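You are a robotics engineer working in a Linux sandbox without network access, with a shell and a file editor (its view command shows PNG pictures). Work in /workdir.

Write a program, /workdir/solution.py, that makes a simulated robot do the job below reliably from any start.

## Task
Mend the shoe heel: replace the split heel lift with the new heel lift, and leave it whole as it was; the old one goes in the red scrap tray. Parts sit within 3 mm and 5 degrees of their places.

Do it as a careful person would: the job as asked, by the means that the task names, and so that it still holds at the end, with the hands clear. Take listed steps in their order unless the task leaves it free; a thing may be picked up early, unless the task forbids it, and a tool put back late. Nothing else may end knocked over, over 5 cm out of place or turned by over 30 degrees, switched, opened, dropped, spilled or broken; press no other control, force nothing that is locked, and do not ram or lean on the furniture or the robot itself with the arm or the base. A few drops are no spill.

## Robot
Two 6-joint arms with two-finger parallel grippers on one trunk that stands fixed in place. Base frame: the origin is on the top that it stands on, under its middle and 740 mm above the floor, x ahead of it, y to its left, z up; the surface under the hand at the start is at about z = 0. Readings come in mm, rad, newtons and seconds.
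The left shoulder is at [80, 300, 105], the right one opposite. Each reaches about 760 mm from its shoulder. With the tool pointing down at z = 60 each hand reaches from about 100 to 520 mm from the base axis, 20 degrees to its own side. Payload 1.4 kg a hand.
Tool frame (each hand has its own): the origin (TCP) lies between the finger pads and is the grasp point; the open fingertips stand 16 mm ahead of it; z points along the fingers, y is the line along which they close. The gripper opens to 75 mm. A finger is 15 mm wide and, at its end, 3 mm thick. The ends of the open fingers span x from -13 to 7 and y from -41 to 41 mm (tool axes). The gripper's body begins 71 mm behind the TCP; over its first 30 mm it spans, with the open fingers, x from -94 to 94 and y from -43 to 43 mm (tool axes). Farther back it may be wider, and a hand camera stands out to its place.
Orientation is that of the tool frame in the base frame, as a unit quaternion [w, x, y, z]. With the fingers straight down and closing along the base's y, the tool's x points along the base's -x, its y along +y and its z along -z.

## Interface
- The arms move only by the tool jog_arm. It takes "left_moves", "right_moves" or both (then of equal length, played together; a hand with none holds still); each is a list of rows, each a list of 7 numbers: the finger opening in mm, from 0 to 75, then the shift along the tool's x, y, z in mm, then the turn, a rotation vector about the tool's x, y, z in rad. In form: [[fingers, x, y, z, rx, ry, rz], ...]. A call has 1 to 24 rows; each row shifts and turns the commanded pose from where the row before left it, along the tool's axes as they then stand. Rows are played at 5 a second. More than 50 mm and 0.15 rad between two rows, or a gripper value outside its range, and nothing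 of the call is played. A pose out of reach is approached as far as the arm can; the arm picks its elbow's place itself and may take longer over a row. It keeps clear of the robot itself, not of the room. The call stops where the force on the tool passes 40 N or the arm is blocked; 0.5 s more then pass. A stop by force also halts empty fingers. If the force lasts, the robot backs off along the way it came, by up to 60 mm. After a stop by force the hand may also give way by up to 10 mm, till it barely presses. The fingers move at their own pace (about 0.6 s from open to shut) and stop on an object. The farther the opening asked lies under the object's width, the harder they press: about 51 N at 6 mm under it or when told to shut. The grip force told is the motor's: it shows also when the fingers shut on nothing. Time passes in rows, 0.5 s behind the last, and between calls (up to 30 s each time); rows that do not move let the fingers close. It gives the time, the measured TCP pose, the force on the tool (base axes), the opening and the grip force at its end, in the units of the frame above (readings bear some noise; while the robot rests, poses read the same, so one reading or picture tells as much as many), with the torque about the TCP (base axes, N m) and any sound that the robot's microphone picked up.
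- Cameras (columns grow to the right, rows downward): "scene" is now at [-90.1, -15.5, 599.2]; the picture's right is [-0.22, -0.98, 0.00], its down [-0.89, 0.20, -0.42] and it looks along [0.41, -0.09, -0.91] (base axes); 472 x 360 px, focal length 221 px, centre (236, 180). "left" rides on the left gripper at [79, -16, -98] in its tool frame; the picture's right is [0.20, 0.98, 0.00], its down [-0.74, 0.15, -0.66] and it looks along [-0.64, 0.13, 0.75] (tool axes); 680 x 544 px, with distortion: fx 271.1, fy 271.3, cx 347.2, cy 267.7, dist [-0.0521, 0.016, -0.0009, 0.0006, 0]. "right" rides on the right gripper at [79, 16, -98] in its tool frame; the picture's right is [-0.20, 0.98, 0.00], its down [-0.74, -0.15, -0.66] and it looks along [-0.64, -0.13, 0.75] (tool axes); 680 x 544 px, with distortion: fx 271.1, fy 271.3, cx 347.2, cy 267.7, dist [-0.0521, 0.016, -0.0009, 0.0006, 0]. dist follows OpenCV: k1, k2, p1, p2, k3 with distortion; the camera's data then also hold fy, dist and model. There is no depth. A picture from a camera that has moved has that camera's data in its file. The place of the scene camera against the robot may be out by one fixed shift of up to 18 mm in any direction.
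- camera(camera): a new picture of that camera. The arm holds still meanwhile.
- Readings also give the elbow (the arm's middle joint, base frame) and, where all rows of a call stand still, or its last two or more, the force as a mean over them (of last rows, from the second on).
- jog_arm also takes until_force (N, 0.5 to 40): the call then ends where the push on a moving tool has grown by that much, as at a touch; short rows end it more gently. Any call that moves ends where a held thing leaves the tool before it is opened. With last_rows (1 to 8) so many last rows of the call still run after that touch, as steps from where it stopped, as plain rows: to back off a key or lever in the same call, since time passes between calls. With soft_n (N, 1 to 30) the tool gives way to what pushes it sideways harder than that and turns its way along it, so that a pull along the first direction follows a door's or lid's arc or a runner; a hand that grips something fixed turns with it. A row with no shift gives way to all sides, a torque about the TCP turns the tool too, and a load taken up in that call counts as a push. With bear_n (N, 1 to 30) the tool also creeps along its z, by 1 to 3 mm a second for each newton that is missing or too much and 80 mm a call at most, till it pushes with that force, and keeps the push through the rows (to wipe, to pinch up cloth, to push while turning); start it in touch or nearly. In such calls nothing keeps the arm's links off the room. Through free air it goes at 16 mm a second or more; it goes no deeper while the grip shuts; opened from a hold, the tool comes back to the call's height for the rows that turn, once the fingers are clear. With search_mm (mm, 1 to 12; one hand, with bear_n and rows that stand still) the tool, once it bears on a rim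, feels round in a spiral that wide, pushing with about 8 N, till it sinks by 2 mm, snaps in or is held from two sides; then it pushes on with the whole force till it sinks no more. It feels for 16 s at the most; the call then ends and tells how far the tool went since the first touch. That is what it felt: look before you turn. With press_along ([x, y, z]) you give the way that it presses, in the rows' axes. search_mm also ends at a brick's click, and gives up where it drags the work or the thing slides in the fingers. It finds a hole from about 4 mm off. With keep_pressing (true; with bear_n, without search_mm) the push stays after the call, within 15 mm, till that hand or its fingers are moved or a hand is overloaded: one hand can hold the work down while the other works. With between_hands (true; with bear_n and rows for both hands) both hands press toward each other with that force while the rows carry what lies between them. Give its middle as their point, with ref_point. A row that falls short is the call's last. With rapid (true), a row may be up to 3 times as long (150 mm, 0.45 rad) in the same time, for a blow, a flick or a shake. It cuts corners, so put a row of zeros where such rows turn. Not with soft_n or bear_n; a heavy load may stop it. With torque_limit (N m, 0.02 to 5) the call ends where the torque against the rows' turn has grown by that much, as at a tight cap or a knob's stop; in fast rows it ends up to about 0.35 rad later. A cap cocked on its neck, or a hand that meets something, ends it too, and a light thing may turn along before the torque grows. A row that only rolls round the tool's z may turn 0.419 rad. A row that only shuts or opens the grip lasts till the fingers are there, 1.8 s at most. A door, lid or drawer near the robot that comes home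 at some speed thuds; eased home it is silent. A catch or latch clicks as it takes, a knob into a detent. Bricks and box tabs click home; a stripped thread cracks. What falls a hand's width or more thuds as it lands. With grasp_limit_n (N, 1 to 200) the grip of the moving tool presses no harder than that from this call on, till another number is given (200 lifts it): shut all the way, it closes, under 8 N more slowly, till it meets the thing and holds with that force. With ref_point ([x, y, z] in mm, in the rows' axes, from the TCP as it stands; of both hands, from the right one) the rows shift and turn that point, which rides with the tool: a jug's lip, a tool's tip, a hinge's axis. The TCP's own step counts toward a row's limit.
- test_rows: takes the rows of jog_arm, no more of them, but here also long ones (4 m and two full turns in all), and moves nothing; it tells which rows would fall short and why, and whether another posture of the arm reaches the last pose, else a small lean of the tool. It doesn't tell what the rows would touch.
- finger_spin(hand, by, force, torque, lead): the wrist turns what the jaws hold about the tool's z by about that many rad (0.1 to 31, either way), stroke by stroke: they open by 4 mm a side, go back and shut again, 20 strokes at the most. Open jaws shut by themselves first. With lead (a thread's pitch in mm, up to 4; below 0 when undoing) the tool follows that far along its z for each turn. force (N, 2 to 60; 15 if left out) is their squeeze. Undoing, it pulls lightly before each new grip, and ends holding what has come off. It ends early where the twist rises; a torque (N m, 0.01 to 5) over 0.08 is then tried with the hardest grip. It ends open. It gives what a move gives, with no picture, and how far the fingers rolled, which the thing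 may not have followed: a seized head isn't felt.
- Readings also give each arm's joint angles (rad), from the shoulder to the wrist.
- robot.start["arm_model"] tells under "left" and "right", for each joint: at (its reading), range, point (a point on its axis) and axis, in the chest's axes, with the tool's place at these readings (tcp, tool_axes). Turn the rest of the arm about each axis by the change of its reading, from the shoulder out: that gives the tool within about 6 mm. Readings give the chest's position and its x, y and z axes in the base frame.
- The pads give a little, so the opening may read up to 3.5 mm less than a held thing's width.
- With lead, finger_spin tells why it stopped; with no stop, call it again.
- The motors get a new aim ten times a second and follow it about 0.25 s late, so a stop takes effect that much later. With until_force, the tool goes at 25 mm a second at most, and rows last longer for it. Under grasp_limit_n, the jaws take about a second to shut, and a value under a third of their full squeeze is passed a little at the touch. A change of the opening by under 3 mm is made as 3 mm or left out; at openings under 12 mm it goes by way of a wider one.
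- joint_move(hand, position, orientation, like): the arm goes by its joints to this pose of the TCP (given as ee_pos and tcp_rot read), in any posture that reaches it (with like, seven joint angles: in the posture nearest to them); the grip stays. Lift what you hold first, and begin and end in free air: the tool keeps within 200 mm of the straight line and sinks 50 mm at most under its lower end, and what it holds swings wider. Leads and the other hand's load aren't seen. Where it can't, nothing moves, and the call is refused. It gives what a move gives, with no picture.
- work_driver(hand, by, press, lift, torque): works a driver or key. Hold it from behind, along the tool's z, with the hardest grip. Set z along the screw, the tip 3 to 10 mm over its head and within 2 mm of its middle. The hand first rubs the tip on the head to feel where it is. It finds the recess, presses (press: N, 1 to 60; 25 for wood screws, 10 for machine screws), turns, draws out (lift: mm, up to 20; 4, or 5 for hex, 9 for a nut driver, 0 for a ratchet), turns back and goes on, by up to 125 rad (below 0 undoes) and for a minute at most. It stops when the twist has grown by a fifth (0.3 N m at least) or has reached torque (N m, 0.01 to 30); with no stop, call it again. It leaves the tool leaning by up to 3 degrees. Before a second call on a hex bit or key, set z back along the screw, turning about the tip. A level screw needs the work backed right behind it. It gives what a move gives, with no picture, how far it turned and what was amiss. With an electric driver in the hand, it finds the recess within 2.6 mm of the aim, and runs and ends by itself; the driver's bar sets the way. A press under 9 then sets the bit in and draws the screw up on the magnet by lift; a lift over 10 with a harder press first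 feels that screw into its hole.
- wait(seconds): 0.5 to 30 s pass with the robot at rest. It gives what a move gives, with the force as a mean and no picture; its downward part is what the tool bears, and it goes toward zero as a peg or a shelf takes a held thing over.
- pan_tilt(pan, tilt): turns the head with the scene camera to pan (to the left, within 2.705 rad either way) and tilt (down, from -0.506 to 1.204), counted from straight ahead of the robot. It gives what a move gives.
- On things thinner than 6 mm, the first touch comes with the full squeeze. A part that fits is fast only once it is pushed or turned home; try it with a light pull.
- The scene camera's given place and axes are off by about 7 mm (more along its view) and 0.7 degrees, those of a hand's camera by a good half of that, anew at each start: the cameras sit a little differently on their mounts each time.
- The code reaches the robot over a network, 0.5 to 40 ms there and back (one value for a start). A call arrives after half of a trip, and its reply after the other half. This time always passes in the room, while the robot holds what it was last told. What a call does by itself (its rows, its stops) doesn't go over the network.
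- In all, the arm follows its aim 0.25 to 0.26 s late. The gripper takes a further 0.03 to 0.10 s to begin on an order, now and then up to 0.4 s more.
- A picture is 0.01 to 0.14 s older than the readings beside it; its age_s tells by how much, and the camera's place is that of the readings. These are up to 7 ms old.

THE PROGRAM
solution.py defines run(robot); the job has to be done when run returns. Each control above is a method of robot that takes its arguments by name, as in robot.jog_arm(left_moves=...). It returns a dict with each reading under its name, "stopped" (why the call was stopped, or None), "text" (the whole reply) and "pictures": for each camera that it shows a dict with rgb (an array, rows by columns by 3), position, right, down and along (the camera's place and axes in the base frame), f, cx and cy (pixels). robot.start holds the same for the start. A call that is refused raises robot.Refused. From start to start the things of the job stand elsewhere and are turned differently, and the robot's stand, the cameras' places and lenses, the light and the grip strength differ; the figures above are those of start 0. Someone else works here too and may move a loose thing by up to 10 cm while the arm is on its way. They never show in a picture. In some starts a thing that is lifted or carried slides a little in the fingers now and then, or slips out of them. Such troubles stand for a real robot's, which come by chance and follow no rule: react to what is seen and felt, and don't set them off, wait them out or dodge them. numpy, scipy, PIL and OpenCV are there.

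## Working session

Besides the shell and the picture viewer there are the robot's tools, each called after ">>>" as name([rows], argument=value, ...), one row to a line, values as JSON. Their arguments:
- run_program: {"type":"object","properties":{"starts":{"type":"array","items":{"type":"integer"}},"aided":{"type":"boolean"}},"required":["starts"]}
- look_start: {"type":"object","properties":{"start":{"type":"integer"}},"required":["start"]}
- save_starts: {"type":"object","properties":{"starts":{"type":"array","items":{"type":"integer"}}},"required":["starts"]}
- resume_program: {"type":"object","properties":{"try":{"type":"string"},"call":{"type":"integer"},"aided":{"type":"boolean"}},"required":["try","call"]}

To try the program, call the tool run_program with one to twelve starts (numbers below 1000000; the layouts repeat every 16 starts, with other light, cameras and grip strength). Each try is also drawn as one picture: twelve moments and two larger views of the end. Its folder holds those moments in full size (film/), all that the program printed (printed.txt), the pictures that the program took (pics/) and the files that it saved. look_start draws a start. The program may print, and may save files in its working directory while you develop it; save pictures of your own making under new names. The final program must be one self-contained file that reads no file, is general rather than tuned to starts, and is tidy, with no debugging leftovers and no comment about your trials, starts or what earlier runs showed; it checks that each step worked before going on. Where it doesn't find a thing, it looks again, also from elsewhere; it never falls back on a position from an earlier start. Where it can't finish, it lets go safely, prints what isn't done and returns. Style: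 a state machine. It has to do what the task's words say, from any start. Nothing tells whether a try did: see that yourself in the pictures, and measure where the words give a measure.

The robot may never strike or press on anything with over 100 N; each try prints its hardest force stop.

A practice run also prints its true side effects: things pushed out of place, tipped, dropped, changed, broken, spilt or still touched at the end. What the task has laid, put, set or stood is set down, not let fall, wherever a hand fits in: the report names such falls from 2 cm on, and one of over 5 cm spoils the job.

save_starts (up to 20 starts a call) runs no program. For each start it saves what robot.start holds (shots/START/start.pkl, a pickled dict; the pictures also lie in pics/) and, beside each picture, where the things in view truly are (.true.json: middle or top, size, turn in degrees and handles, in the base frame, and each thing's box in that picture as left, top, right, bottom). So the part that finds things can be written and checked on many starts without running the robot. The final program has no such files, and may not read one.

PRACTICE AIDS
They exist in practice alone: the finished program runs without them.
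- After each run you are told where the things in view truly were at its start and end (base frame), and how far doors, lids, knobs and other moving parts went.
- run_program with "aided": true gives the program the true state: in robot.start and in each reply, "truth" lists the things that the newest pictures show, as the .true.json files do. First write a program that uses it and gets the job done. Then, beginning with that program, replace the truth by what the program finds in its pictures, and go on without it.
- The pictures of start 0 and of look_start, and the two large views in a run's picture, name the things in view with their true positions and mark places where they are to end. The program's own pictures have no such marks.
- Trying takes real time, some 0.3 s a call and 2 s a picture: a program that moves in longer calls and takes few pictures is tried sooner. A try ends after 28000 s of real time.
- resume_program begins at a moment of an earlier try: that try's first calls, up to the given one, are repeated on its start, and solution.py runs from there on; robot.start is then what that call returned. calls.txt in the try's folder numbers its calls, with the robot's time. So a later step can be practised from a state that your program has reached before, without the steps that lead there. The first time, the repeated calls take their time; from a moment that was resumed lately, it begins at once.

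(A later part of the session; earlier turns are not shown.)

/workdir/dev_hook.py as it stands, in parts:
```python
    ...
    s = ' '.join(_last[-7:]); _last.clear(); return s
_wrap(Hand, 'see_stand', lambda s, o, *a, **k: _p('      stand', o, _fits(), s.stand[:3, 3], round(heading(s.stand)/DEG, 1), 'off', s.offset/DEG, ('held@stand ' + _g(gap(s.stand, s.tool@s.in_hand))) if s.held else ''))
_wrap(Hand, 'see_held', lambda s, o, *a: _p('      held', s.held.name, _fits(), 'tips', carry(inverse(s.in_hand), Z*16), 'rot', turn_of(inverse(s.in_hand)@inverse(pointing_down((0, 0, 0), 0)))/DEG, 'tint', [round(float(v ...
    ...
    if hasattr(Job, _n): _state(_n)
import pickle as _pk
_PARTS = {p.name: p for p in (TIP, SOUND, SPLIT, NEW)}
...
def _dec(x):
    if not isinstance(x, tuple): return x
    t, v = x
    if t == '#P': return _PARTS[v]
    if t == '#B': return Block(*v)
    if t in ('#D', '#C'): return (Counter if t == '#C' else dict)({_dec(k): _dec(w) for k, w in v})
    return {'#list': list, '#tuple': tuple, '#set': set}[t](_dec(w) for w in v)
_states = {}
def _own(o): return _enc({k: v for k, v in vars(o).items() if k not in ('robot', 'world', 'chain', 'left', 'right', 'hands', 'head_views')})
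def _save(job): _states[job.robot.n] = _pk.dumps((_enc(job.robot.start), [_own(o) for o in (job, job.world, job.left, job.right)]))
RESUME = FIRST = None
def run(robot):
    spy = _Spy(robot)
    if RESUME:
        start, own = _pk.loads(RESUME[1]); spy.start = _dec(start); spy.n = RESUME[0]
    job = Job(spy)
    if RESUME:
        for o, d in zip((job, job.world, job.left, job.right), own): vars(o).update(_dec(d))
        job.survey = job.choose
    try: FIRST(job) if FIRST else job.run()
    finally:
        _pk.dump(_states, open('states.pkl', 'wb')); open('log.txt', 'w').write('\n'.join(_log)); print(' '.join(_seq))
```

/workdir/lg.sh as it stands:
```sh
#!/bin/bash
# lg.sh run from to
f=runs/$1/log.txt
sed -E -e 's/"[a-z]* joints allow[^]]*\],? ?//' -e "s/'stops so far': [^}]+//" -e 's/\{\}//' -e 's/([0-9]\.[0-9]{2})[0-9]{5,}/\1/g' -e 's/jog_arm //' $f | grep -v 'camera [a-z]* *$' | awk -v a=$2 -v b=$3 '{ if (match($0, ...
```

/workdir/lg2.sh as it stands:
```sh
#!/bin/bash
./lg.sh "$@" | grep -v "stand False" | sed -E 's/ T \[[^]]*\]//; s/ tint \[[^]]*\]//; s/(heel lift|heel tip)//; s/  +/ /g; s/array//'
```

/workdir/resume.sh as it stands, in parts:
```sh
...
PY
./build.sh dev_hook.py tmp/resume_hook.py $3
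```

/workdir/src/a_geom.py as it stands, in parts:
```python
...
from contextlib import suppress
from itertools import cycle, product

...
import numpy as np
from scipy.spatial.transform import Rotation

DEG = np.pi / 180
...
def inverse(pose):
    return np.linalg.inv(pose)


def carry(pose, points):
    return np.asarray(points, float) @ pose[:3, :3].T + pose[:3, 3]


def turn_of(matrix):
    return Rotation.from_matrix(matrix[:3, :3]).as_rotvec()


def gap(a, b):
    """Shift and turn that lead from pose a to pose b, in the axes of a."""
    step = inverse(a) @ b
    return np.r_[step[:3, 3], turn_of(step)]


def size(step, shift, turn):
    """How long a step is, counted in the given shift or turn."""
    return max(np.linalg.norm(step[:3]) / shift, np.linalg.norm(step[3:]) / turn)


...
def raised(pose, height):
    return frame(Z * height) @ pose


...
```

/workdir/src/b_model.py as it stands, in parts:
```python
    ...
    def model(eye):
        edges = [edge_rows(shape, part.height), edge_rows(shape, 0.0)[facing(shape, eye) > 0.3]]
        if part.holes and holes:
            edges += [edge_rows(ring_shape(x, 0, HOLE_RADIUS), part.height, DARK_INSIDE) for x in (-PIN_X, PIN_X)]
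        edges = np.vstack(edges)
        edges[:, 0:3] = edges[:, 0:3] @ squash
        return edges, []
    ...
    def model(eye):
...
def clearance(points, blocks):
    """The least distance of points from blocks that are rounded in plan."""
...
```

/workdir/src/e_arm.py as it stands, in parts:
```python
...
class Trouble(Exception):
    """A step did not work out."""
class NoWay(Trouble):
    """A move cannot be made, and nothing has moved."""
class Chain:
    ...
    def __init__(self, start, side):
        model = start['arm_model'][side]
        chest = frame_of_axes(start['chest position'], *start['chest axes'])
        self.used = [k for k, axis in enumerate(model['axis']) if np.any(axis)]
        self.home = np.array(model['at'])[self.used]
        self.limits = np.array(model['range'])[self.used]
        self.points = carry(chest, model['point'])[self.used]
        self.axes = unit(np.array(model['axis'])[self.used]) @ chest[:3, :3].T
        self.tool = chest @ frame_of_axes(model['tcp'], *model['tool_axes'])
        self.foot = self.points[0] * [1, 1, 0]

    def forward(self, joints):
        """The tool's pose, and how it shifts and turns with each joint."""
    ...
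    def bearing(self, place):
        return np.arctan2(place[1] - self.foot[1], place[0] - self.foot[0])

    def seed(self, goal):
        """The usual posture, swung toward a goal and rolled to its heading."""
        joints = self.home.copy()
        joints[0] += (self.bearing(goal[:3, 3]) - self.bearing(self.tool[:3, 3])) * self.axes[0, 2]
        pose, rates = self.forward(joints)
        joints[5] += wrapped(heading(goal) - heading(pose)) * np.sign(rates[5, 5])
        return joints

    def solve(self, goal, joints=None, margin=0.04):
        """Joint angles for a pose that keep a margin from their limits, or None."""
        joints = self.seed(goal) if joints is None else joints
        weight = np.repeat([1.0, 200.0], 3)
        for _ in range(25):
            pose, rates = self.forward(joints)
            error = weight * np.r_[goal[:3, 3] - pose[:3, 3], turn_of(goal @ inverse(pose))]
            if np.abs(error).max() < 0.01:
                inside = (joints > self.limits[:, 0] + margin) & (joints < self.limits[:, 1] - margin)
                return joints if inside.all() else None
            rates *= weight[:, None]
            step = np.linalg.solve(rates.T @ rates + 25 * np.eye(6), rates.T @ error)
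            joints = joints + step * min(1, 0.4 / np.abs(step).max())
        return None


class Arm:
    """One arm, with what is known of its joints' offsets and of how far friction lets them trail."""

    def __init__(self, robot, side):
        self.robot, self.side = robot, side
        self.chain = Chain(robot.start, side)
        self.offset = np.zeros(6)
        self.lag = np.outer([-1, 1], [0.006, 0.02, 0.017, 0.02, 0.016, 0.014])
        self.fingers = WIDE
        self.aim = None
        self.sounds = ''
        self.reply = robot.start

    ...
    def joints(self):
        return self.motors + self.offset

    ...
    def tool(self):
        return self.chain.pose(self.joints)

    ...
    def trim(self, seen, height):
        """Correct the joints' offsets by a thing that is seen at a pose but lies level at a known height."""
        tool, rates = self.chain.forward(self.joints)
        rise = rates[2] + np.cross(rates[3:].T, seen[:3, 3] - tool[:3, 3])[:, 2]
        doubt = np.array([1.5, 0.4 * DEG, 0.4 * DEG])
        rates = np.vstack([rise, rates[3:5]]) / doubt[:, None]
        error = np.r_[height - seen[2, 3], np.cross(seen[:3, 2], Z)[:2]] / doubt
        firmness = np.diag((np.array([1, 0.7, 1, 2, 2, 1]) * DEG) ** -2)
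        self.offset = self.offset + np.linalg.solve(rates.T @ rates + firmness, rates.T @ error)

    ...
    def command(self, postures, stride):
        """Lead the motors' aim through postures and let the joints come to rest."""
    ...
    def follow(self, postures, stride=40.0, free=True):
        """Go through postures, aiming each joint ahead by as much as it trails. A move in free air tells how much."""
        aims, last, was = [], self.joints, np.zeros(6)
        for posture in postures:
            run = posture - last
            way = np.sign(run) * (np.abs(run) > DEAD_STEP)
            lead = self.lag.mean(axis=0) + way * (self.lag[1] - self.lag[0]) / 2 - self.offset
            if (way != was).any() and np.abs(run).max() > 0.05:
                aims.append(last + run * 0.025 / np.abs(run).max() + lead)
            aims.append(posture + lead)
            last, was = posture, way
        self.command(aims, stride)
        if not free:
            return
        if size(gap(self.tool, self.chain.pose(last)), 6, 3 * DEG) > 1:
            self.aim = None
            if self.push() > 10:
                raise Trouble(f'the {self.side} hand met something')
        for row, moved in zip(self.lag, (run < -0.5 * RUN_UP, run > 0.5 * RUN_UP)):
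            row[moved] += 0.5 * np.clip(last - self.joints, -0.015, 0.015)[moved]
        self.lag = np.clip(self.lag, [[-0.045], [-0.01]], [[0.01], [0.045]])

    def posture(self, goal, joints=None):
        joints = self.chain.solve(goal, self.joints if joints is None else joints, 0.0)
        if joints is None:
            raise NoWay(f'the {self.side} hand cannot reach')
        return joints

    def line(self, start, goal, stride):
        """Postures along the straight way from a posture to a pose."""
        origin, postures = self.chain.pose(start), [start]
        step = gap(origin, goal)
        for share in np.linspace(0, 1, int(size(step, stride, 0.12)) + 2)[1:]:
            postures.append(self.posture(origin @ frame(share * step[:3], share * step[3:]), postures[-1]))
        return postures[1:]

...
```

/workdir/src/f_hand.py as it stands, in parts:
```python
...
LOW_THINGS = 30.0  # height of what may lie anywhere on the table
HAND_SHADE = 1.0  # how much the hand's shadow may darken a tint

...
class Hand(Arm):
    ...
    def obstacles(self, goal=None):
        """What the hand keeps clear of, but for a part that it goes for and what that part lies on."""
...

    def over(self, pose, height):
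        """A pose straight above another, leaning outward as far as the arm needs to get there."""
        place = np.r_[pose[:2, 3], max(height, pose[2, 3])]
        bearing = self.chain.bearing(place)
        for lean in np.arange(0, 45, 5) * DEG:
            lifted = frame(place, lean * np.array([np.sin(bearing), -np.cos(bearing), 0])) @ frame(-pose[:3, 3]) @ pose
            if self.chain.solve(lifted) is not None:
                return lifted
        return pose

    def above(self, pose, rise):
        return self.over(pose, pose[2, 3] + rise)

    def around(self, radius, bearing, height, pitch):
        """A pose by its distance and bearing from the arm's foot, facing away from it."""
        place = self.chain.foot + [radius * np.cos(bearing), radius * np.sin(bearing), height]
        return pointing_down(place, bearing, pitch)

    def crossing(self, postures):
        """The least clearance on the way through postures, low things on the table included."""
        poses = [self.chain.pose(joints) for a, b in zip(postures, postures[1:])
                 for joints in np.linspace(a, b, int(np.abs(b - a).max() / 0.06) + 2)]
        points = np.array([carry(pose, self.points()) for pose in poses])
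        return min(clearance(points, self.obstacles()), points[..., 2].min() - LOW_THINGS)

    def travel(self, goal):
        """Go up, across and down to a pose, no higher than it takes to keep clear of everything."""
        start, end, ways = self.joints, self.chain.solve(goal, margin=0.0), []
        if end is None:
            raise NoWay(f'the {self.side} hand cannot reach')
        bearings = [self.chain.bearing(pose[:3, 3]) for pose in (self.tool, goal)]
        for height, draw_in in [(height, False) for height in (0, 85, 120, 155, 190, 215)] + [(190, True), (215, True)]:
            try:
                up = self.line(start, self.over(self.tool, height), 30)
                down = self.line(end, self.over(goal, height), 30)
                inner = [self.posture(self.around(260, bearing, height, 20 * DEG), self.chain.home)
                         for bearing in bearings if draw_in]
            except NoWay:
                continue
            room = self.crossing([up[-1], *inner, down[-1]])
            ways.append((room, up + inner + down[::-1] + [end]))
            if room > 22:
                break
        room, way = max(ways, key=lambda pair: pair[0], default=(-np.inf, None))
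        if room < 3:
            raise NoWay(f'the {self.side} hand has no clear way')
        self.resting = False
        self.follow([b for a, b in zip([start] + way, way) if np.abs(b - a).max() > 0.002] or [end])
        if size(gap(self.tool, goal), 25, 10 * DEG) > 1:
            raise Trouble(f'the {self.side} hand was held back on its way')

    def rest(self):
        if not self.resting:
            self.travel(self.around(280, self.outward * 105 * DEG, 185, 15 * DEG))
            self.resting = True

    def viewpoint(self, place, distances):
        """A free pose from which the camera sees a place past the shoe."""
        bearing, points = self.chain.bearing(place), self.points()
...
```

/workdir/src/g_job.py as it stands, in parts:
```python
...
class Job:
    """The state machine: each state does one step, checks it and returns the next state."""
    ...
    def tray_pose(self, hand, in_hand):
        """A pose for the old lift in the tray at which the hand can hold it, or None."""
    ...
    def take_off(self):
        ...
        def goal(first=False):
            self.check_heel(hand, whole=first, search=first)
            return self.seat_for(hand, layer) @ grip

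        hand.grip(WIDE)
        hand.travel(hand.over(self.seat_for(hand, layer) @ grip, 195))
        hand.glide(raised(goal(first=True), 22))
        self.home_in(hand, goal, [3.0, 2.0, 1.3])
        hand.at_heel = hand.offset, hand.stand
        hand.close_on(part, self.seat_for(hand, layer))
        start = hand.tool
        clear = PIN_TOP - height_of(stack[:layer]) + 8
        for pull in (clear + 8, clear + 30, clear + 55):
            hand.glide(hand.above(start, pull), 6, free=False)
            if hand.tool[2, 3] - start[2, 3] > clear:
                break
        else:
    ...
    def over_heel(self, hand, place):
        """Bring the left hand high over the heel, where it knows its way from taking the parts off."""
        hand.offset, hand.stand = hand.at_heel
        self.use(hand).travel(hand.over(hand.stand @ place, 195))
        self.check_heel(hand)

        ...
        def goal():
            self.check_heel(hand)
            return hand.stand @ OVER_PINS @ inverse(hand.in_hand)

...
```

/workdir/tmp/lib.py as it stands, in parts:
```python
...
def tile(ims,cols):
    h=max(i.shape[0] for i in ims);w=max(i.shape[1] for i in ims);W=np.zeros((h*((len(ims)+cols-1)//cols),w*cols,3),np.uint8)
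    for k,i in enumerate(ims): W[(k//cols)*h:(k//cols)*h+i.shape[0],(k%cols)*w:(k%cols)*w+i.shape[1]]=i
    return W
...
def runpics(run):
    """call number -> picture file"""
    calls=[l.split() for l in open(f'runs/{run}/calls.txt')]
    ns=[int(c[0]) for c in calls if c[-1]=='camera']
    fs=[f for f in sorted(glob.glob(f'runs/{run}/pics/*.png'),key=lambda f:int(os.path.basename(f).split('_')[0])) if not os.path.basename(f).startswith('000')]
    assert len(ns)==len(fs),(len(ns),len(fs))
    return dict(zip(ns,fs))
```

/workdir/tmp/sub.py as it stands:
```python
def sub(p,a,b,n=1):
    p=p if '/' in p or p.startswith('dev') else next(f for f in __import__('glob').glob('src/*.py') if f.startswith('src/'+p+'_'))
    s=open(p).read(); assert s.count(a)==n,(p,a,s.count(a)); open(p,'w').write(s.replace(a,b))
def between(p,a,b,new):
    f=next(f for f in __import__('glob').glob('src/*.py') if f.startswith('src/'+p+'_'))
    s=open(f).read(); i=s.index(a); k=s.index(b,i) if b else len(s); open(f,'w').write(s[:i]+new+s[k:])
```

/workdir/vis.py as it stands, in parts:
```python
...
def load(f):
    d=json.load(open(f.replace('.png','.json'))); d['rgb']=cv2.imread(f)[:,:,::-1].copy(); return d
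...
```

```bash
cd /workdir && ./lg2.sh 031_start97 22 82 | grep -E "==|inspect|!!|#2[2-3] " | cut -c1-200; ./lg2.sh 031_start97 227 330 | grep -E "==|inspect|!!" | cut -c1-170; cat > tmp/t.py <<'E'
exec(open('tmp/lib.py').read())
P=runpics('031_start97'); print(list(P)[:40])
ks=[28,34,81,252,575,591]
ks=[min(P,key=lambda c:abs(c-k)) for k in ks]; print(ks)
ims=[cv2.resize(cv2.imread(P[k]),(510,408)) for k in ks]
cv2.imwrite('tmp/a.png',tile(ims,3))
E
python3 - < tmp/t.py
```

```text
== park rubber t=34.1 #22
 #23 36.2 left 23 [299.4, 282.8, 181.8] F [-3.2, 0.4, -2.3] g 0.0 45.3 {'stopped': 'stopped in row 7 (left hand): the held thing left the tool; the commanded pose is now the m
 !! Trouble('the rubber slipped out of the fingers') 
== recover rubber t=36.2 #23
== search rubber t=39.8 #26
 inspect rubber [303.9 284.3 0. ] False 0.64/71 
 inspect rubber [393.9 284.3 0. ] False 0.58/74 
 inspect rubber [213.9 284.3 0. ] False 0.62/73 0.38/68 0.56/76 
 inspect rubber [303.9 374.3 0. ] False 0.68/69 0.52/63 0.98/60 0.54/61 
 inspect rubber [303.9 194.3 0. ] False 0.78/65 0.60/69 0.73/75 
 inspect rubber [347.2 151.9 0.5] False 0.58/66 0.61/40 
 inspect rubber [325.8 241.6 0.5] False 
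 inspect rubber [349. 31.9 0.5] False 0.72/68 0.55/66 0.49/64 
 inspect rubber [167.2 149.2 0.5] False 0.63/69 0.69/67 0.72/59 0.69/66 
 inspect rubber [255.5 260.5 0.5] False 0.68/64 0.59/52 0.38/36 
 inspect rubber [ 71.2 302. 1.4] False 0.77/61 0.56/66 0.58/61 0.58/75 
 inspect rubber [221.8 93.3 -1.1] False 0.68/69 0.70/70 0.69/70 0.50/74 
 inspect rubber [256.9 170.5 127.5] False 0.69/51 
 inspect rubber [258. 95.6 102.5] False 0.78/70 0.69/26 
 inspect rubber [259.2 20.6 127.5] False 0.72/76 0.71/56 0.65/48 0.44/69 
 inspect rubber [170.2 490.7 0. ] False 
 inspect rubber [ 22. 516.9 0. ] False 
 inspect rubber [250.2 -28.9 0. ] True 0.73/66 0.77/70 0.67/67 0.79/69 [249.7 78.8 -5.2]
== take_off sound t=149.9 #81
== pick_up rubber t=356.2 #227
 inspect rubber [249.7 78.8 -5.2] False 0.65/70 0.64/66 0.70/69 0.67/66 
== search rubber t=361.4 #229
 inspect rubber [254.1 96.9 102. ] False 0.76/70 0.63/28 
 inspect rubber [254.5 21.9 127. ] False 0.77/69 0.60/52 0.63/69 0.61/51 
 inspect rubber [249.7 78.8 -0. ] False 0.59/69 0.67/69 0.63/66 0.47/67 
 inspect rubber [339.7 78.8 0. ] False 0.75/66 0.51/66 0.52/59 0.49/67 
 inspect rubber [159.7 78.8 -0. ] False 0.60/68 0.62/57 0.72/68 0.70/63 
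 inspect rubber [249.7 168.8 0. ] False 0.74/75 0.60/70 0.72/73 0.51/70 
 inspect rubber [249.7 -11.2 -0. ] True 0.80/67 0.78/67 0.61/66 0.65/66 [256.5 79.4 4.3]
== pick_up rubber t=414.4 #252
 inspect rubber [256.5 79.4 4.3] False 0.60/69 0.73/69 0.67/66 0.63/70 
== search rubber t=427.6 #256
 inspect rubber [253.6 95.3 102.1] False 0.77/70 0.60/28 
 inspect rubber [253.6 20.3 127.1] False 0.72/69 0.67/57 0.61/51 0.47/69 
 inspect rubber [256.5 79.4 0. ] False 0.65/69 0.67/66 0.46/66 0.64/69 
 inspect rubber [346.5 79.4 0. ] False 0.66/52 0.56/66 0.44/64 
 inspect rubber [166.5 79.4 0. ] False 0.71/58 0.71/70 0.68/67 0.63/74 
 inspect rubber [256.5 169.4 0. ] False 0.71/76 0.59/70 0.73/71 0.50/70 
 inspect rubber [256.5 -10.6 0. ] True 0.68/68 0.79/64 0.66/66 0.69/68 [258.6 75.6 10.4]
== pick_up rubber t=481.4 #279
 inspect rubber [258.6 75.6 10.4] False 
== search rubber t=481.4 #279
 inspect rubber [255.2 94.1 102. ] False 0.76/70 0.57/30 0.63/26 
 inspect rubber [254.9 19.1 127. ] False 0.76/69 0.65/58 0.71/55 0.61/51 
 inspect rubber [258.6 75.6 0. ] False 0.64/68 0.63/66 0.65/69 0.65/76 
 inspect rubber [348.6 75.6 0. ] False 0.66/52 0.52/66 0.44/65 
 inspect rubber [168.6 75.6 0. ] False 0.71/54 0.75/64 0.74/52 0.77/71 
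 inspect rubber [258.6 165.6 0. ] True 0.83/69 0.70/74 0.51/67 0.62/75 [272.6 173.9 0.5]
== pick_up rubber t=536.1 #302
 inspect rubber [272.6 173.9 0.5] False 0.74/76 0.73/72 0.51/69 0.64/66 
== search rubber t=539.0 #304
 inspect rubber [255.8 170.1 127. ] False 0.74/48 
 inspect rubber [272.6 173.9 0. ] False 0.71/76 0.58/70 0.71/73 0.49/69 
 inspect rubber [362.6 173.9 0. ] False 0.67/68 0.43/75 
 inspect rubber [182.6 173.9 0. ] True 0.58/69 0.81/51 0.64/67 0.54/52 [226.1 102.2 1.9]
== pick_up rubber t=569.2 #319
 inspect rubber [226.1 102.2 1.9] False 0.68/69 0.71/70 0.62/67 
== search rubber t=571.3 #321
 inspect rubber [254.1 95.5 102. ] False 0.77/70 0.64/30 
 inspect rubber [226.1 102.2 0. ] False 0.67/69 0.75/70 0.62/64 0.71/70 
[8, 10, 14, 16, 18, 22, 28, 31, 33, 36, 38, 40, 42, 44, 48, 50, 52, 54, 60, 67, 69, 71, 73, 75, 77, 81, 87, 89, 91, 95, 97, 99, 110, 113, 115, 118, 120, 122, 124, 128]
[28, 33, 81, 252, 575, 593]
```

View /workdir/tmp/a.png

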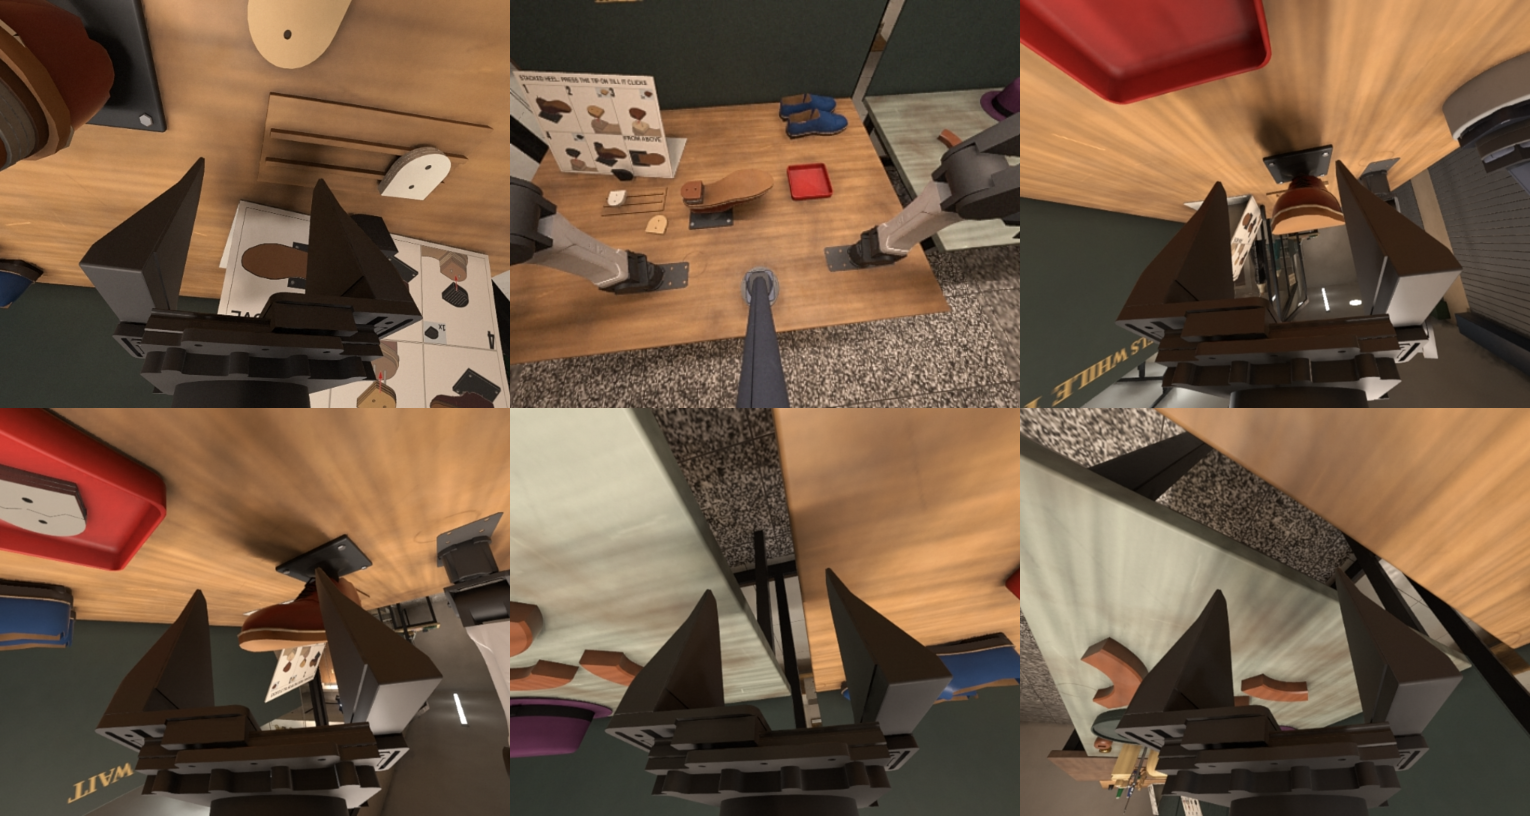

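```bash
cd /workdir && ./lg2.sh 031_start100 209 232 | sed -E 's/off \[[^]]*\]//' | cut -c1-170; echo; ./lg2.sh 031_start105 28 440 | grep -E "==|True|!!|grips" | grep -v "stand True" | grep -A12 -E "search|pick_up split" | head -70| cut -c1-150; cat > tmp/t.py <<'E'
exec(open('tmp/lib.py').read())
P=runpics('031_start105'); Q=runpics('031_start100'); R=runpics('031_start98')
def g(P,k): k=min(P,key=lambda c:abs(c-k)); print(k); return cv2.resize(cv2.imread(P[k]),(510,408))
cv2.imwrite('tmp/a.png',tile([g(P,33),g(P,97),g(P,104),g(P,124),g(Q,220),g(R,198)],3))
E
python3 - < tmp/t.py
```

```text
== recover sound t=279.7 #209
 #210 280.5 joint_move left 0 [272.8, 67.1, 189.9] F [0.1, 0.1, 0.8] g 0.0 37.0 
 #211 282.1 left 3 [272.8, 67.1, 189.8] F [0.62, -0.39, 0.51] g 74.9 0.0 
 #212 283.2 left 3 [271.5, 67.6, 199.2] F [-1.54, 1.66, -2.28] g 74.9 0.0 
== search sound t=283.2 #212
 #213 285.4 left 8 [245.5, 83.9, 217.4] F [1.87, -1.31, 1.85] g 74.9 0.1 
 stand True 0.93/165 [240.6 70.9 102.1] -89.3  
 inspect sound [241.2 70.4 128.1] False 0.52/83 0.47/81 0.28/81 0.35/81 
 #215 287.3 left 4 [245.8, 84.5, 205.6] F [1.84, -1.5, 1.53] g 74.9 0.0 
 stand True 0.93/171 [241.1 71. 102. ] -89.1  
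 inspect sound [241.2 70.4 115.1] False 0.51/84 0.56/90 0.33/82 0.40/91 
 #217 290.1 left 8 [277.1, 168.3, 116.9] F [1.7, -0.94, 1.0] g 74.9 0.0 
 stand True 0.97/135 [240.8 70.9 101.8] -88.9  
 inspect sound [265.3 84.2 0. ] True 0.95/83 0.61/85 0.75/85 [361. 90.8 -3.5]
== pick_up sound t=290.1 #218
 #219 293.3 left 11 [380.9, 91.8, 85.0] F [-2.54, 2.14, -1.55] g 74.9 0.2 
 inspect sound [361. 90.8 -3.5] True 0.91/84 0.51/41 0.48/36 [355.9 90.8 -3. ]
 grips left [(18.0, 20, 180, 25), (16.4, 12, 180, 20), (16.0, 15, -90, 5), (15.5, 19, -90, 0)]
 grips right [(3.2, 8, -90, -10), (0.7, 4, -90, 0), (-1.0, 4, -90, -20)]
 #221 298.9 left 21 [377.3, 92.1, 62.9] F [0.45, -1.22, 1.27] g 74.9 0.0 
 part sound 0.91/82 (([355. , 92.7, -1.4]), 38, 1, [-0.63, 0.20, 0.01])
 #223 300.4 left 4 [375.7, 91.3, 40.2] F [0.2, -0.52, 1.36] g 74.9 0.0 
 part sound 0.87/82 (([354.7, 92. , -1.9]), 37, 0, [-0.80, 0.20, 0.05])
 #225 301.9 left 4 [376.8, 92.3, 19.5] F [-0.15, -0.5, 1.17] g 74.9 0.0 
 approach err [0.4 0.5 1.4]
 part sound 0.85/82 (([353.9, 91.9, -1.5]), 38, 1, [-1.0, 0.21, 0.09])
 #227 303.3 left 3 [376.3, 92.9, 19.2] F [-0.1, 0.03, 3.23] g 55.1 50.4 
 #228 304.5 left 3 [375.9, 93.3, 20.0] F [-0.37, -0.7, 1.47] g 55.1 50.5 
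 held sound 0.81/82 tips [8.1 0.4 5.5] rot [ 39.4 0.5 175. ]
== park sound t=304.5 #229
 !! NoWay('the left hand has no clear way') 
== recover sound t=304.5 #229
 #230 305.9 joint_move left 0 [375.4, 92.5, 20.3] F [-0.8, 0.0, -1.2] g 55.1 49.7 
 #231 307.1 left 3 [375.5, 92.5, 20.4] F [-0.59, 0.58, -0.54] g 55.1 49.6 
== park sound t=307.1 #231
 !! NoWay('the left hand has no clear way') 
== recover sound t=307.1 #231
 #232 308.4 joint_move left 0 [375.5, 92.5, 20.4] F [-0.5, 0.0, -0.5] g 55.1 50.3 

== search rubber t=46.3 #31
 inspect rubber [345. 396.6 0. ] True 0.98/60 [320.2 322.3 11.8]
== take_off sound t=48.1 #33
== park sound t=62.5 #44
== take_off split t=77.7 #53
== scrap split t=105.7 #74
 !! Trouble('the split slipped out of the fingers') 
== recover split t=109.7 #78
== search split t=113.1 #81
 inspect split [330.4 304.9 1. ] True 0.94/79 [324.2 323.8 4.5]
== pick_up rubber t=148.4 #97
 inspect rubber [320.2 322.3 11.8] True 0.98/64 [318.3 323. 13.4]
 grips left [(26.0, 90, 0, 15), (25.5, 86, 0, 10), (19.0, 83, 180, 15), (18.5, 72, 180, 20)]
 grips right []
== park rubber t=164.6 #112
== pick_up split t=181.6 #122
== search split t=184.4 #124
 inspect split [324.2 413.8 0. ] True 0.99/87 [268.8 556.4 -5.8]
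== pick_up rubber t=202.9 #138
 inspect rubber [268.3 547.1 1.3] True 0.98/67 0.62/33 [265.3 545.6 -0.5]
 grips left [(26.0, 30, 0, 15), (25.5, 28, 0, 20), (25.5, 32, 0, 10), (25.0, 25, 0, 25)]
 grips right []
== park rubber t=216.2 #151
== pick_up split t=229.6 #160
== search split t=232.7 #162
 inspect split [358.8 556.4 0. ] True 0.46/85 0.47/85 0.84/42 0.65/44 [336.4 683.1 7.9]
== pick_up split t=246.3 #172
== search split t=249.3 #175
 inspect split [246.4 683.1 0. ] True 0.72/74 0.79/79 0.78/80 0.56/81 [304.5 682.5 -2.1]
== pick_up split t=266.3 #187
 inspect split [304.5 682.5 -2.1] True 0.70/78 0.78/82 0.73/74 0.79/82 [212.3 688.9 2.2]
 grips left [(14.0, 53, 180, 15), (13.5, 42, 180, 20), (13.5, 58, 180, 10), (13.0, 30, 180, 25)]
 grips right []
 !! Trouble('the split is not where it was') 0.69/64 0.67/76
== recover split t=274.9 #194
== pick_up split t=278.8 #197
== search split t=280.8 #199
 inspect split [206.8 597.3 0. ] True 0.98/87 0.79/60 0.78/54 0.80/91 [ 57.2 595.4 -0.3]
== pick_up rubber t=300.9 #215
 inspect rubber [ 62.2 591.7 5.8] True 0.99/66 [ 61.3 588. 4.5]
 grips left [(26.0, 39, 0, 15), (25.5, 39, 0, 20), (25.5, 39, 0, 10), (25.0, 38, 0, 25)]
 grips right []
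== park rubber t=313.6 #228
== pick_up split t=326.1 #237
 inspect split [ 57.2 595.4 -0.3] True 0.80/78 0.85/67 0.79/52 0.74/68 [ 70.7 702.1 -2.8]
 grips left [(14.0, 71, 180, 15), (13.5, 63, 180, 20), (13.5, 79, 180, 10), (13.0, 56, 180, 25)]
 grips right []
 !! Trouble('the split is not where it was') 0.72/72 0.74/78
== recover split t=334.6 #243
== pick_up split t=338.4 #246
== search split t=340.0 #248
 inspect split [ 71.6 610.4 -0. ] True 0.58/93 0.75/57 0.79/88 0.80/51 [ 35.3 680.9 7.5]
== pick_up split t=360.3 #264
== search split t=362.2 #266
 inspect split [ 35.3 680.9 0. ] True 0.79/82 0.68/91 0.81/90 0.63/90 [123.2 681.2 -1.1]
== pick_up split t=363.8 #268
== search split t=365.8 #270
 inspect split [213.2 681.2 0. ] True 0.68/85 0.82/84 0.57/93 0.54/91 [178.7 683.5 -1.2]
== pick_up split t=378.0 #280
== search split t=379.7 #282
 inspect split [268.7 683.5 0. ] True 0.71/70 0.50/91 0.74/82 0.79/55 [194.6 787. -1.2]
== pick_up split t=391.3 #291
== search split t=393.5 #293
 inspect split [194.6 697. -0. ] True 0.76/83 0.79/81 0.74/76 0.56/82 [283.7 678.5 3.1]
== pick_up split t=416.8 #311
 inspect split [283.7 678.5 3.1] True 0.67/74 0.50/87 0.73/82 0.79/75 [229. 759.8 -5.7]
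 grips left [(13.5, 103, 0, 20), (13.0, 102, 0, 25), (12.5, 100, 0, 30), (12.0, 80, 90, 15)]
 grips right []
 !! Trouble('the split is not where it was') 0.74/81 0.57/82 0.73/82 0.50/85
== recover split t=423.7 #315
33
97
103
124
220
198
```

View /workdir/tmp/a.png

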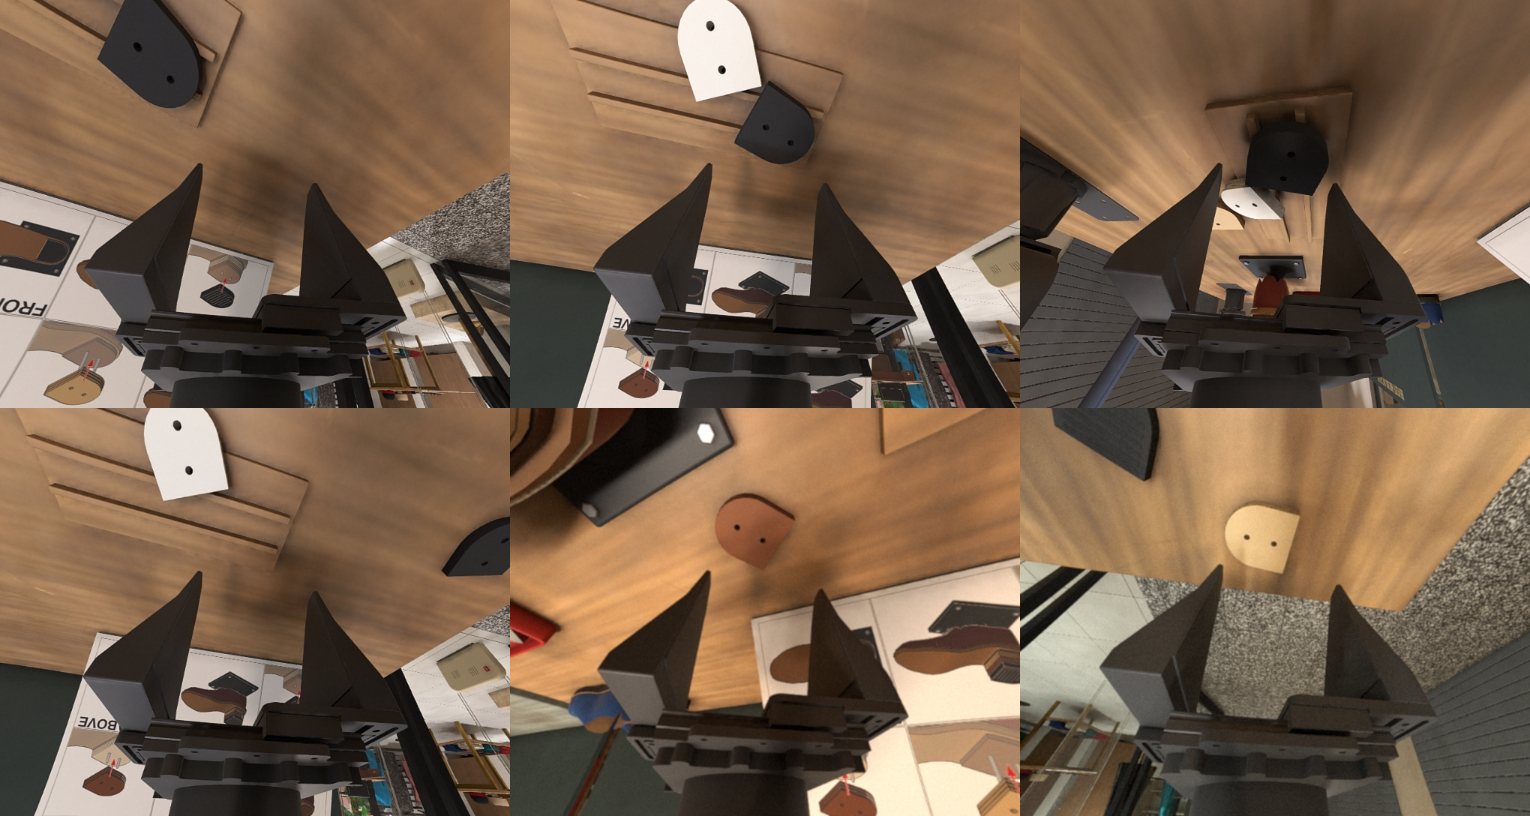

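```bash
cd /workdir && cp -r src tmp/src_031 && cat > tmp/t.py <<'E'
exec(open('tmp/sub.py').read())
sub('a','from scipy.spatial','from scipy.ndimage import minimum_filter1d\nfrom scipy.optimize import least_squares\nfrom scipy.spatial')
sub('e',"self.limits = np.array(model['range'])[self.used]\n","self.stops = np.array(model['range'])[self.used].T\n        self.offset = np.zeros(6)  # how far the joints truly are from what their motors read\n")
between('e','    def solve','class Arm','''    def limits(self, margin):
        return self.stops + self.offset + [[margin], [-margin]]

    def miss(self, joints, goal, lever):
        """How far a posture leaves the tool from a goal, a turn counted by a lever, and the rates of that."""
        pose, rates = self.forward(joints)
        weight = np.repeat([1.0, lever], 3)
        return weight * np.r_[pose[:3, 3] - goal[:3, 3], turn_of(pose @ inverse(goal))], rates * weight[:, None]

    def solve(self, goal, joints=None, margin=0.04):
        """Joint angles for a pose that keep a margin from their limits, or None."""
        joints = self.seed(goal) if joints is None else joints
        for _ in range(25):
            error, rates = self.miss(joints, goal, 200.0)
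            if np.abs(error).max() < 0.01:
                return joints if (joints == np.clip(joints, *self.limits(margin))).all() else None
            step = np.linalg.solve(rates.T @ rates + 25 * np.eye(6), rates.T @ error)
            joints = joints - step * min(1, 0.4 / np.abs(step).max())
        return None

    def nearest(self, goal, joints=None, margin=0.04):
        """Joint angles for a pose; where the limits forbid it, for its place and as much of its turn as they allow."""
        exact = self.solve(goal, joints, margin)
        if exact is not None:
            return exact
        start = np.clip(self.seed(goal) if joints is None else joints, *self.limits(margin + 0.01))
        return least_squares(lambda angles: self.miss(angles, goal, 20.0)[0], start,
                             lambda angles: self.miss(angles, goal, 20.0)[1], self.limits(margin + 0.005)).x


''')
sub('e','''        self.offset = np.zeros(6)
        self.lag''','''        self.lag''')
sub('e','''"""One arm, with what is known of its joints' offsets and of how far friction lets them trail."""''','''"""One arm, with what is known of how far friction lets its joints trail."""''')
sub('e','return self.motors + self.offset','return self.motors + self.chain.offset')
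sub('e','self.offset = self.offset + np.linalg','self.chain.offset = self.chain.offset + np.linalg')
sub('e','/ 2 - self.offset','/ 2 - self.chain.offset')
sub('e','self.command(aims, stride)','self.command(np.clip(aims, *(self.chain.stops + [[0.005], [-0.005]])), stride)')
sub('g','hand.at_heel = hand.offset, hand.stand','hand.at_heel = hand.chain.offset, hand.stand')
sub('g','hand.offset, hand.stand = hand.at_heel','hand.chain.offset, hand.stand = hand.at_heel')
sub('dev_hook.py',"s.offset/DEG","s.chain.offset/DEG")
sub('dev_hook.py',"[_own(o) for o in (job, job.world, job.left, job.right)]","[_own(o) for o in (job, job.world, job.left, job.right, job.left.chain, job.right.chain)]")
sub('dev_hook.py',"zip((job, job.world, job.left, job.right), own)","zip((job, job.world, job.left, job.right, job.left.chain, job.right.chain), own)")
between('e','    def posture','    def line','''    def posture(self, goal, joints=None):
        joints = self.chain.nearest(goal, self.joints if joints is None else joints, 0.0)
        if size(gap(self.chain.pose(joints), goal), 3, 8 * DEG) > 1:
            raise NoWay(f'the {self.side} hand cannot reach')
        return joints

''')
between('f','    def over','    def above','''    def over(self, pose, height):
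        """A pose straight above another, leaning as far as the arm needs to get there."""
        return self.chain.pose(self.chain.nearest(raised(pose, max(height - pose[2, 3], 0))))

''')
between('f','    def crossing','    def rest','''    def crossing(self, postures):
        """Postures in small steps through the given ones, and the hand's points at each."""
        steps = [joints for a, b in zip(postures, postures[1:])
                 for joints in np.linspace(a, b, int(np.abs(b - a).max() / 0.06) + 2)]
        return steps, np.array([carry(self.chain.pose(joints), self.points()) for joints in steps])

    def headroom(self, points):
        return min(clearance(points, self.obstacles()), points[..., 2].min() - LOW_THINGS)

    def safe_crossing(self, start, end):
        """Postures from above one posture to above another, no higher than it takes to keep clear of everything."""
        ends, ways = [self.chain.pose(joints) for joints in (start, end)], []
        for height, draw_in in [(height, False) for height in (0, 85, 120, 155, 190, 215)] + [(190, True), (215, True)]:
            with suppress(NoWay):
                first, last = (self.posture(self.over(pose, height), joints) for pose, joints in zip(ends, (start, end)))
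                inner = [self.posture(self.around(260, self.chain.bearing(pose[:3, 3]), height, 20 * DEG), self.chain.home)
                         for pose in ends if draw_in]
                ways.append((self.headroom(self.crossing([first, *inner, last])[1]), [first, *inner, last]))
                if ways[-1][0] > SAFE_GAP:
                    break
        room, way = max(ways, key=lambda pair: pair[0], default=(-np.inf, None))
        if room < 3:
            raise NoWay(f'the {self.side} hand has no clear way')
        return way

    def lowered(self, way, start, end):
        """The same crossing let down wherever it has room to spare, so that a load has not far to fall."""
        steps, points = self.crossing(way)
        poses = [self.chain.pose(joints) for joints in steps]
        spare = [next(drop for drop in count(0, 10) if self.headroom(some - (drop + 10) * Z) < SAFE_GAP) for some in points]
        for k, joints in ((0, start), (-1, end)):
            spare[k] = min(spare[k], max(poses[k][2, 3] - self.chain.pose(joints)[2, 3], 0))
        drops = minimum_filter1d(spare, 3)
        return [self.chain.nearest(raised(pose, -drop), joints, 0.0) for pose, drop, joints in zip(poses, drops, steps)]

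    def travel(self, goal):
        """Go up, across and down to a pose."""
        start, end = self.joints, self.posture(goal, self.chain.seed(goal))
        way = self.safe_crossing(start, end)
        if self.held:
            way = self.lowered(way, start, end)
        up, down = self.line(start, self.chain.pose(way[0]), 30), self.line(end, self.chain.pose(way[-1]), 30)
        way = up + way[1:-1] + down[::-1] + [end]
        self.resting = False
        self.follow([b for a, b in zip([start] + way, way) if np.abs(b - a).max() > 0.002] or [end])
        if size(gap(self.tool, goal), 25, 15 * DEG) > 1:
            raise Trouble(f'the {self.side} hand was held back on its way')

''')
sub('a','from itertools import cycle, product','from itertools import count, cycle, product')
sub('f','HAND_SHADE = 1.0 ','SAFE_GAP = 22.0  # room that a travelling hand keeps\nHAND_SHADE = 1.0 ')
E
python3 - < tmp/t.py; grep -n "count" src/*.py | cut -c1-140
cat > tmp/off.py <<'E'
exec(open('tmp/lib.py').read())
_h=open('dev_hook.py').read(); exec(_h[_h.index('import pickle as _pk'):_h.index('_states = {}')])
class FR:
    Refused=KeyError
def offjob(run,n):
    start,own=_pk.loads(pickle.load(open(f'runs/{run}/states.pkl','rb'))[n]); r=FR(); r.start=_dec(start); j=Job(r)
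    for o,d in zip((j,j.world,j.left,j.right,j.left.chain,j.right.chain),own): vars(o).update(_dec(d))
    for h in j.hands:
        if 'offset' in vars(h): h.chain.offset=h.offset
    return j
E
cat > tmp/t.py <<'E'
exec(open('tmp/off.py').read())
def show(h,goal):
    def fol(ps,*a,**k): print(len(ps),' '.join('(%d,%d,%d)'%tuple(h.chain.pose(p)[:3,3]) for p in ps)); raise StopIteration
    h.follow=fol; t=time.time()
    try: h.travel(goal)
    except StopIteration: print('  %.2fs'%(time.time()-t))
    except Trouble as e: print(e)
j=offjob('031_start100',229); h=j.left; print(h.joints,h.above(h.tool,40)[:3,3]); show(h,h.around(280,65*DEG,185,15*DEG))
j=offjob('031_start105',437); h=j.left; print(h.joints,h.tool[:3,3]); show(h,h.around(280,105*DEG,185,15*DEG))
j=offjob('031_start97',22); h=j.left; show(h,h.around(280,65*DEG,185,15*DEG))
j=offjob('031_start97',128); h=j.right; show(h,h.over(j.tray_pose(h,h.in_hand)@inverse(h.in_hand),170))
j=offjob('031_start97',209); h=j.left; show(h,h.over(h.stand@inverse(h.in_hand),195))
E
python3 - < tmp/t.py
```

```text
src/a_geom.py:9:from itertools import count, cycle, product
src/a_geom.py:61:    """How long a step is, counted in the given shift or turn."""
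src/b_model.py:25:# fingers: from the outer base over the tip to the inner base, y counted outward from the pad.
src/b_model.py:71:def box_shape(back, front, half, count=16, corner=7):
src/b_model.py:72:    along = np.linspace(back + corner, front - corner, count)
src/b_model.py:73:    across, one = np.linspace(corner - half, half - corner, count), np.ones(count)
src/b_model.py:76:    return flat, np.repeat([[1, 0], [0, 1], [-1, 0], [0, -1]], count, axis=0)
src/b_model.py:151:             for a, b, count in zip(outline, outline[1:], (12, 8, 2, 3, 14))
src/b_model.py:152:             for share in (np.arange(count) + 0.7) / (count + 0.4)]
src/c_fit.py:4:Fit = namedtuple('Fit', 'pose score count marks')
src/c_fit.py:49:        """Leave out of account what lies within the outline of points given in the camera's frame."""
src/c_fit.py:137:    def likely_starts(self, guess, sigma, reach, count):
src/c_fit.py:147:        steps = [solver @ np.tile(shifts[i], len(pixels)) for i in np.argsort(-peaks)[:count]]
src/d_find.py:18:    def likely_parts(self, part, count=4):
src/d_find.py:35:        order = np.argsort(-merit[rows, columns])[:count]
src/d_find.py:55:        count, labels, stats, _ = cv2.connectedComponentsWithStats(np.uint8(white & self.open))
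src/d_find.py:57:        if count < 2 or areas.max() < 150 ** 2:
src/e_arm.py:61:        """How far a posture leaves the tool from a goal, a turn counted by a lever, and the rates of that."""
src/f_hand.py:92:        if not scores(fit, 0.75) or fit.count < 60:
src/f_hand.py:172:        spare = [next(drop for drop in count(0, 10) if self.headroom(some - (drop + 10) * Z) < SAFE_GAP) for some in point
src/g_job.py:90:        """Ways to grip a lying part, the best first: room round the hand counts, and not having to regrip."""
[ 0.5   0.5   1.61  1.21  1.17 -2.03] [364.11 100.87  58.7 ]
36 (364,100,46) (364,100,74) (372,119,78) (379,138,81) (385,157,84) (390,176,87) (393,195,81) (396,214,84) (397,233,87) (397,252,91) (396,270,84) (394,288,87) (392,306,91) (388,323,84) (383,339,87) (378,356,90) (372,371,93) (365,386,87) (358,401,90) (350,414,93) (341,427,96) (332,440,89) (323,452,91) (313,463,94) (303,474,87) (292,484,90) (282,493,92) (271,502,95) (260,510,88) (248,518,90) (237,525,93) (225,532,85) (214,538,87) (202,543,90) (190,549,182) (178,553,184)
  0.32s
[-2.57  0.57  1.51  0.74  1.58  0.75] [-302.69  566.98   19.07]
4 (-302,567,41) (-302,567,63) (-302,567,84) (-12,570,184)
  0.05s
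29 (264,181,186) (272,193,176) (279,206,176) (286,219,176) (291,232,176) (296,246,176) (300,260,166) (303,275,116) (305,289,86) (307,304,76) (307,319,76) (307,333,76) (306,348,76) (304,363,76) (302,378,76) (298,393,76) (294,407,76) (288,422,75) (282,436,75) (275,449,75) (267,463,75) (259,476,75) (249,489,75) (239,501,75) (229,513,75) (217,524,75) (205,534,75) (192,544,185) (178,553,184)
  0.27s
19 (267,137,191) (281,118,185) (294,100,187) (305,80,190) (315,60,192) (324,40,183) (331,19,184) (337,0,184) (341,-21,184) (344,-41,183) (346,-62,181) (347,-82,149) (346,-101,117) (344,-121,84) (341,-139,80) (337,-157,86) (332,-175,81) (326,-192,175) (319,-208,169)
  0.17s
30 (192,574,74) (207,564,78) (221,553,82) (234,542,76) (246,530,80) (258,517,84) (269,503,78) (279,489,82) (288,475,86) (296,460,80) (303,445,84) (309,429,77) (314,414,81) (318,398,85) (321,382,79) (323,366,83) (324,350,77) (325,334,80) (324,318,84) (322,302,78) (319,287,82) (316,271,95) (311,257,149) (306,242,153) (299,228,167) (292,215,170) (284,202,174) (276,190,177) (266,178,191) (256,167,194)
  0.25s
```

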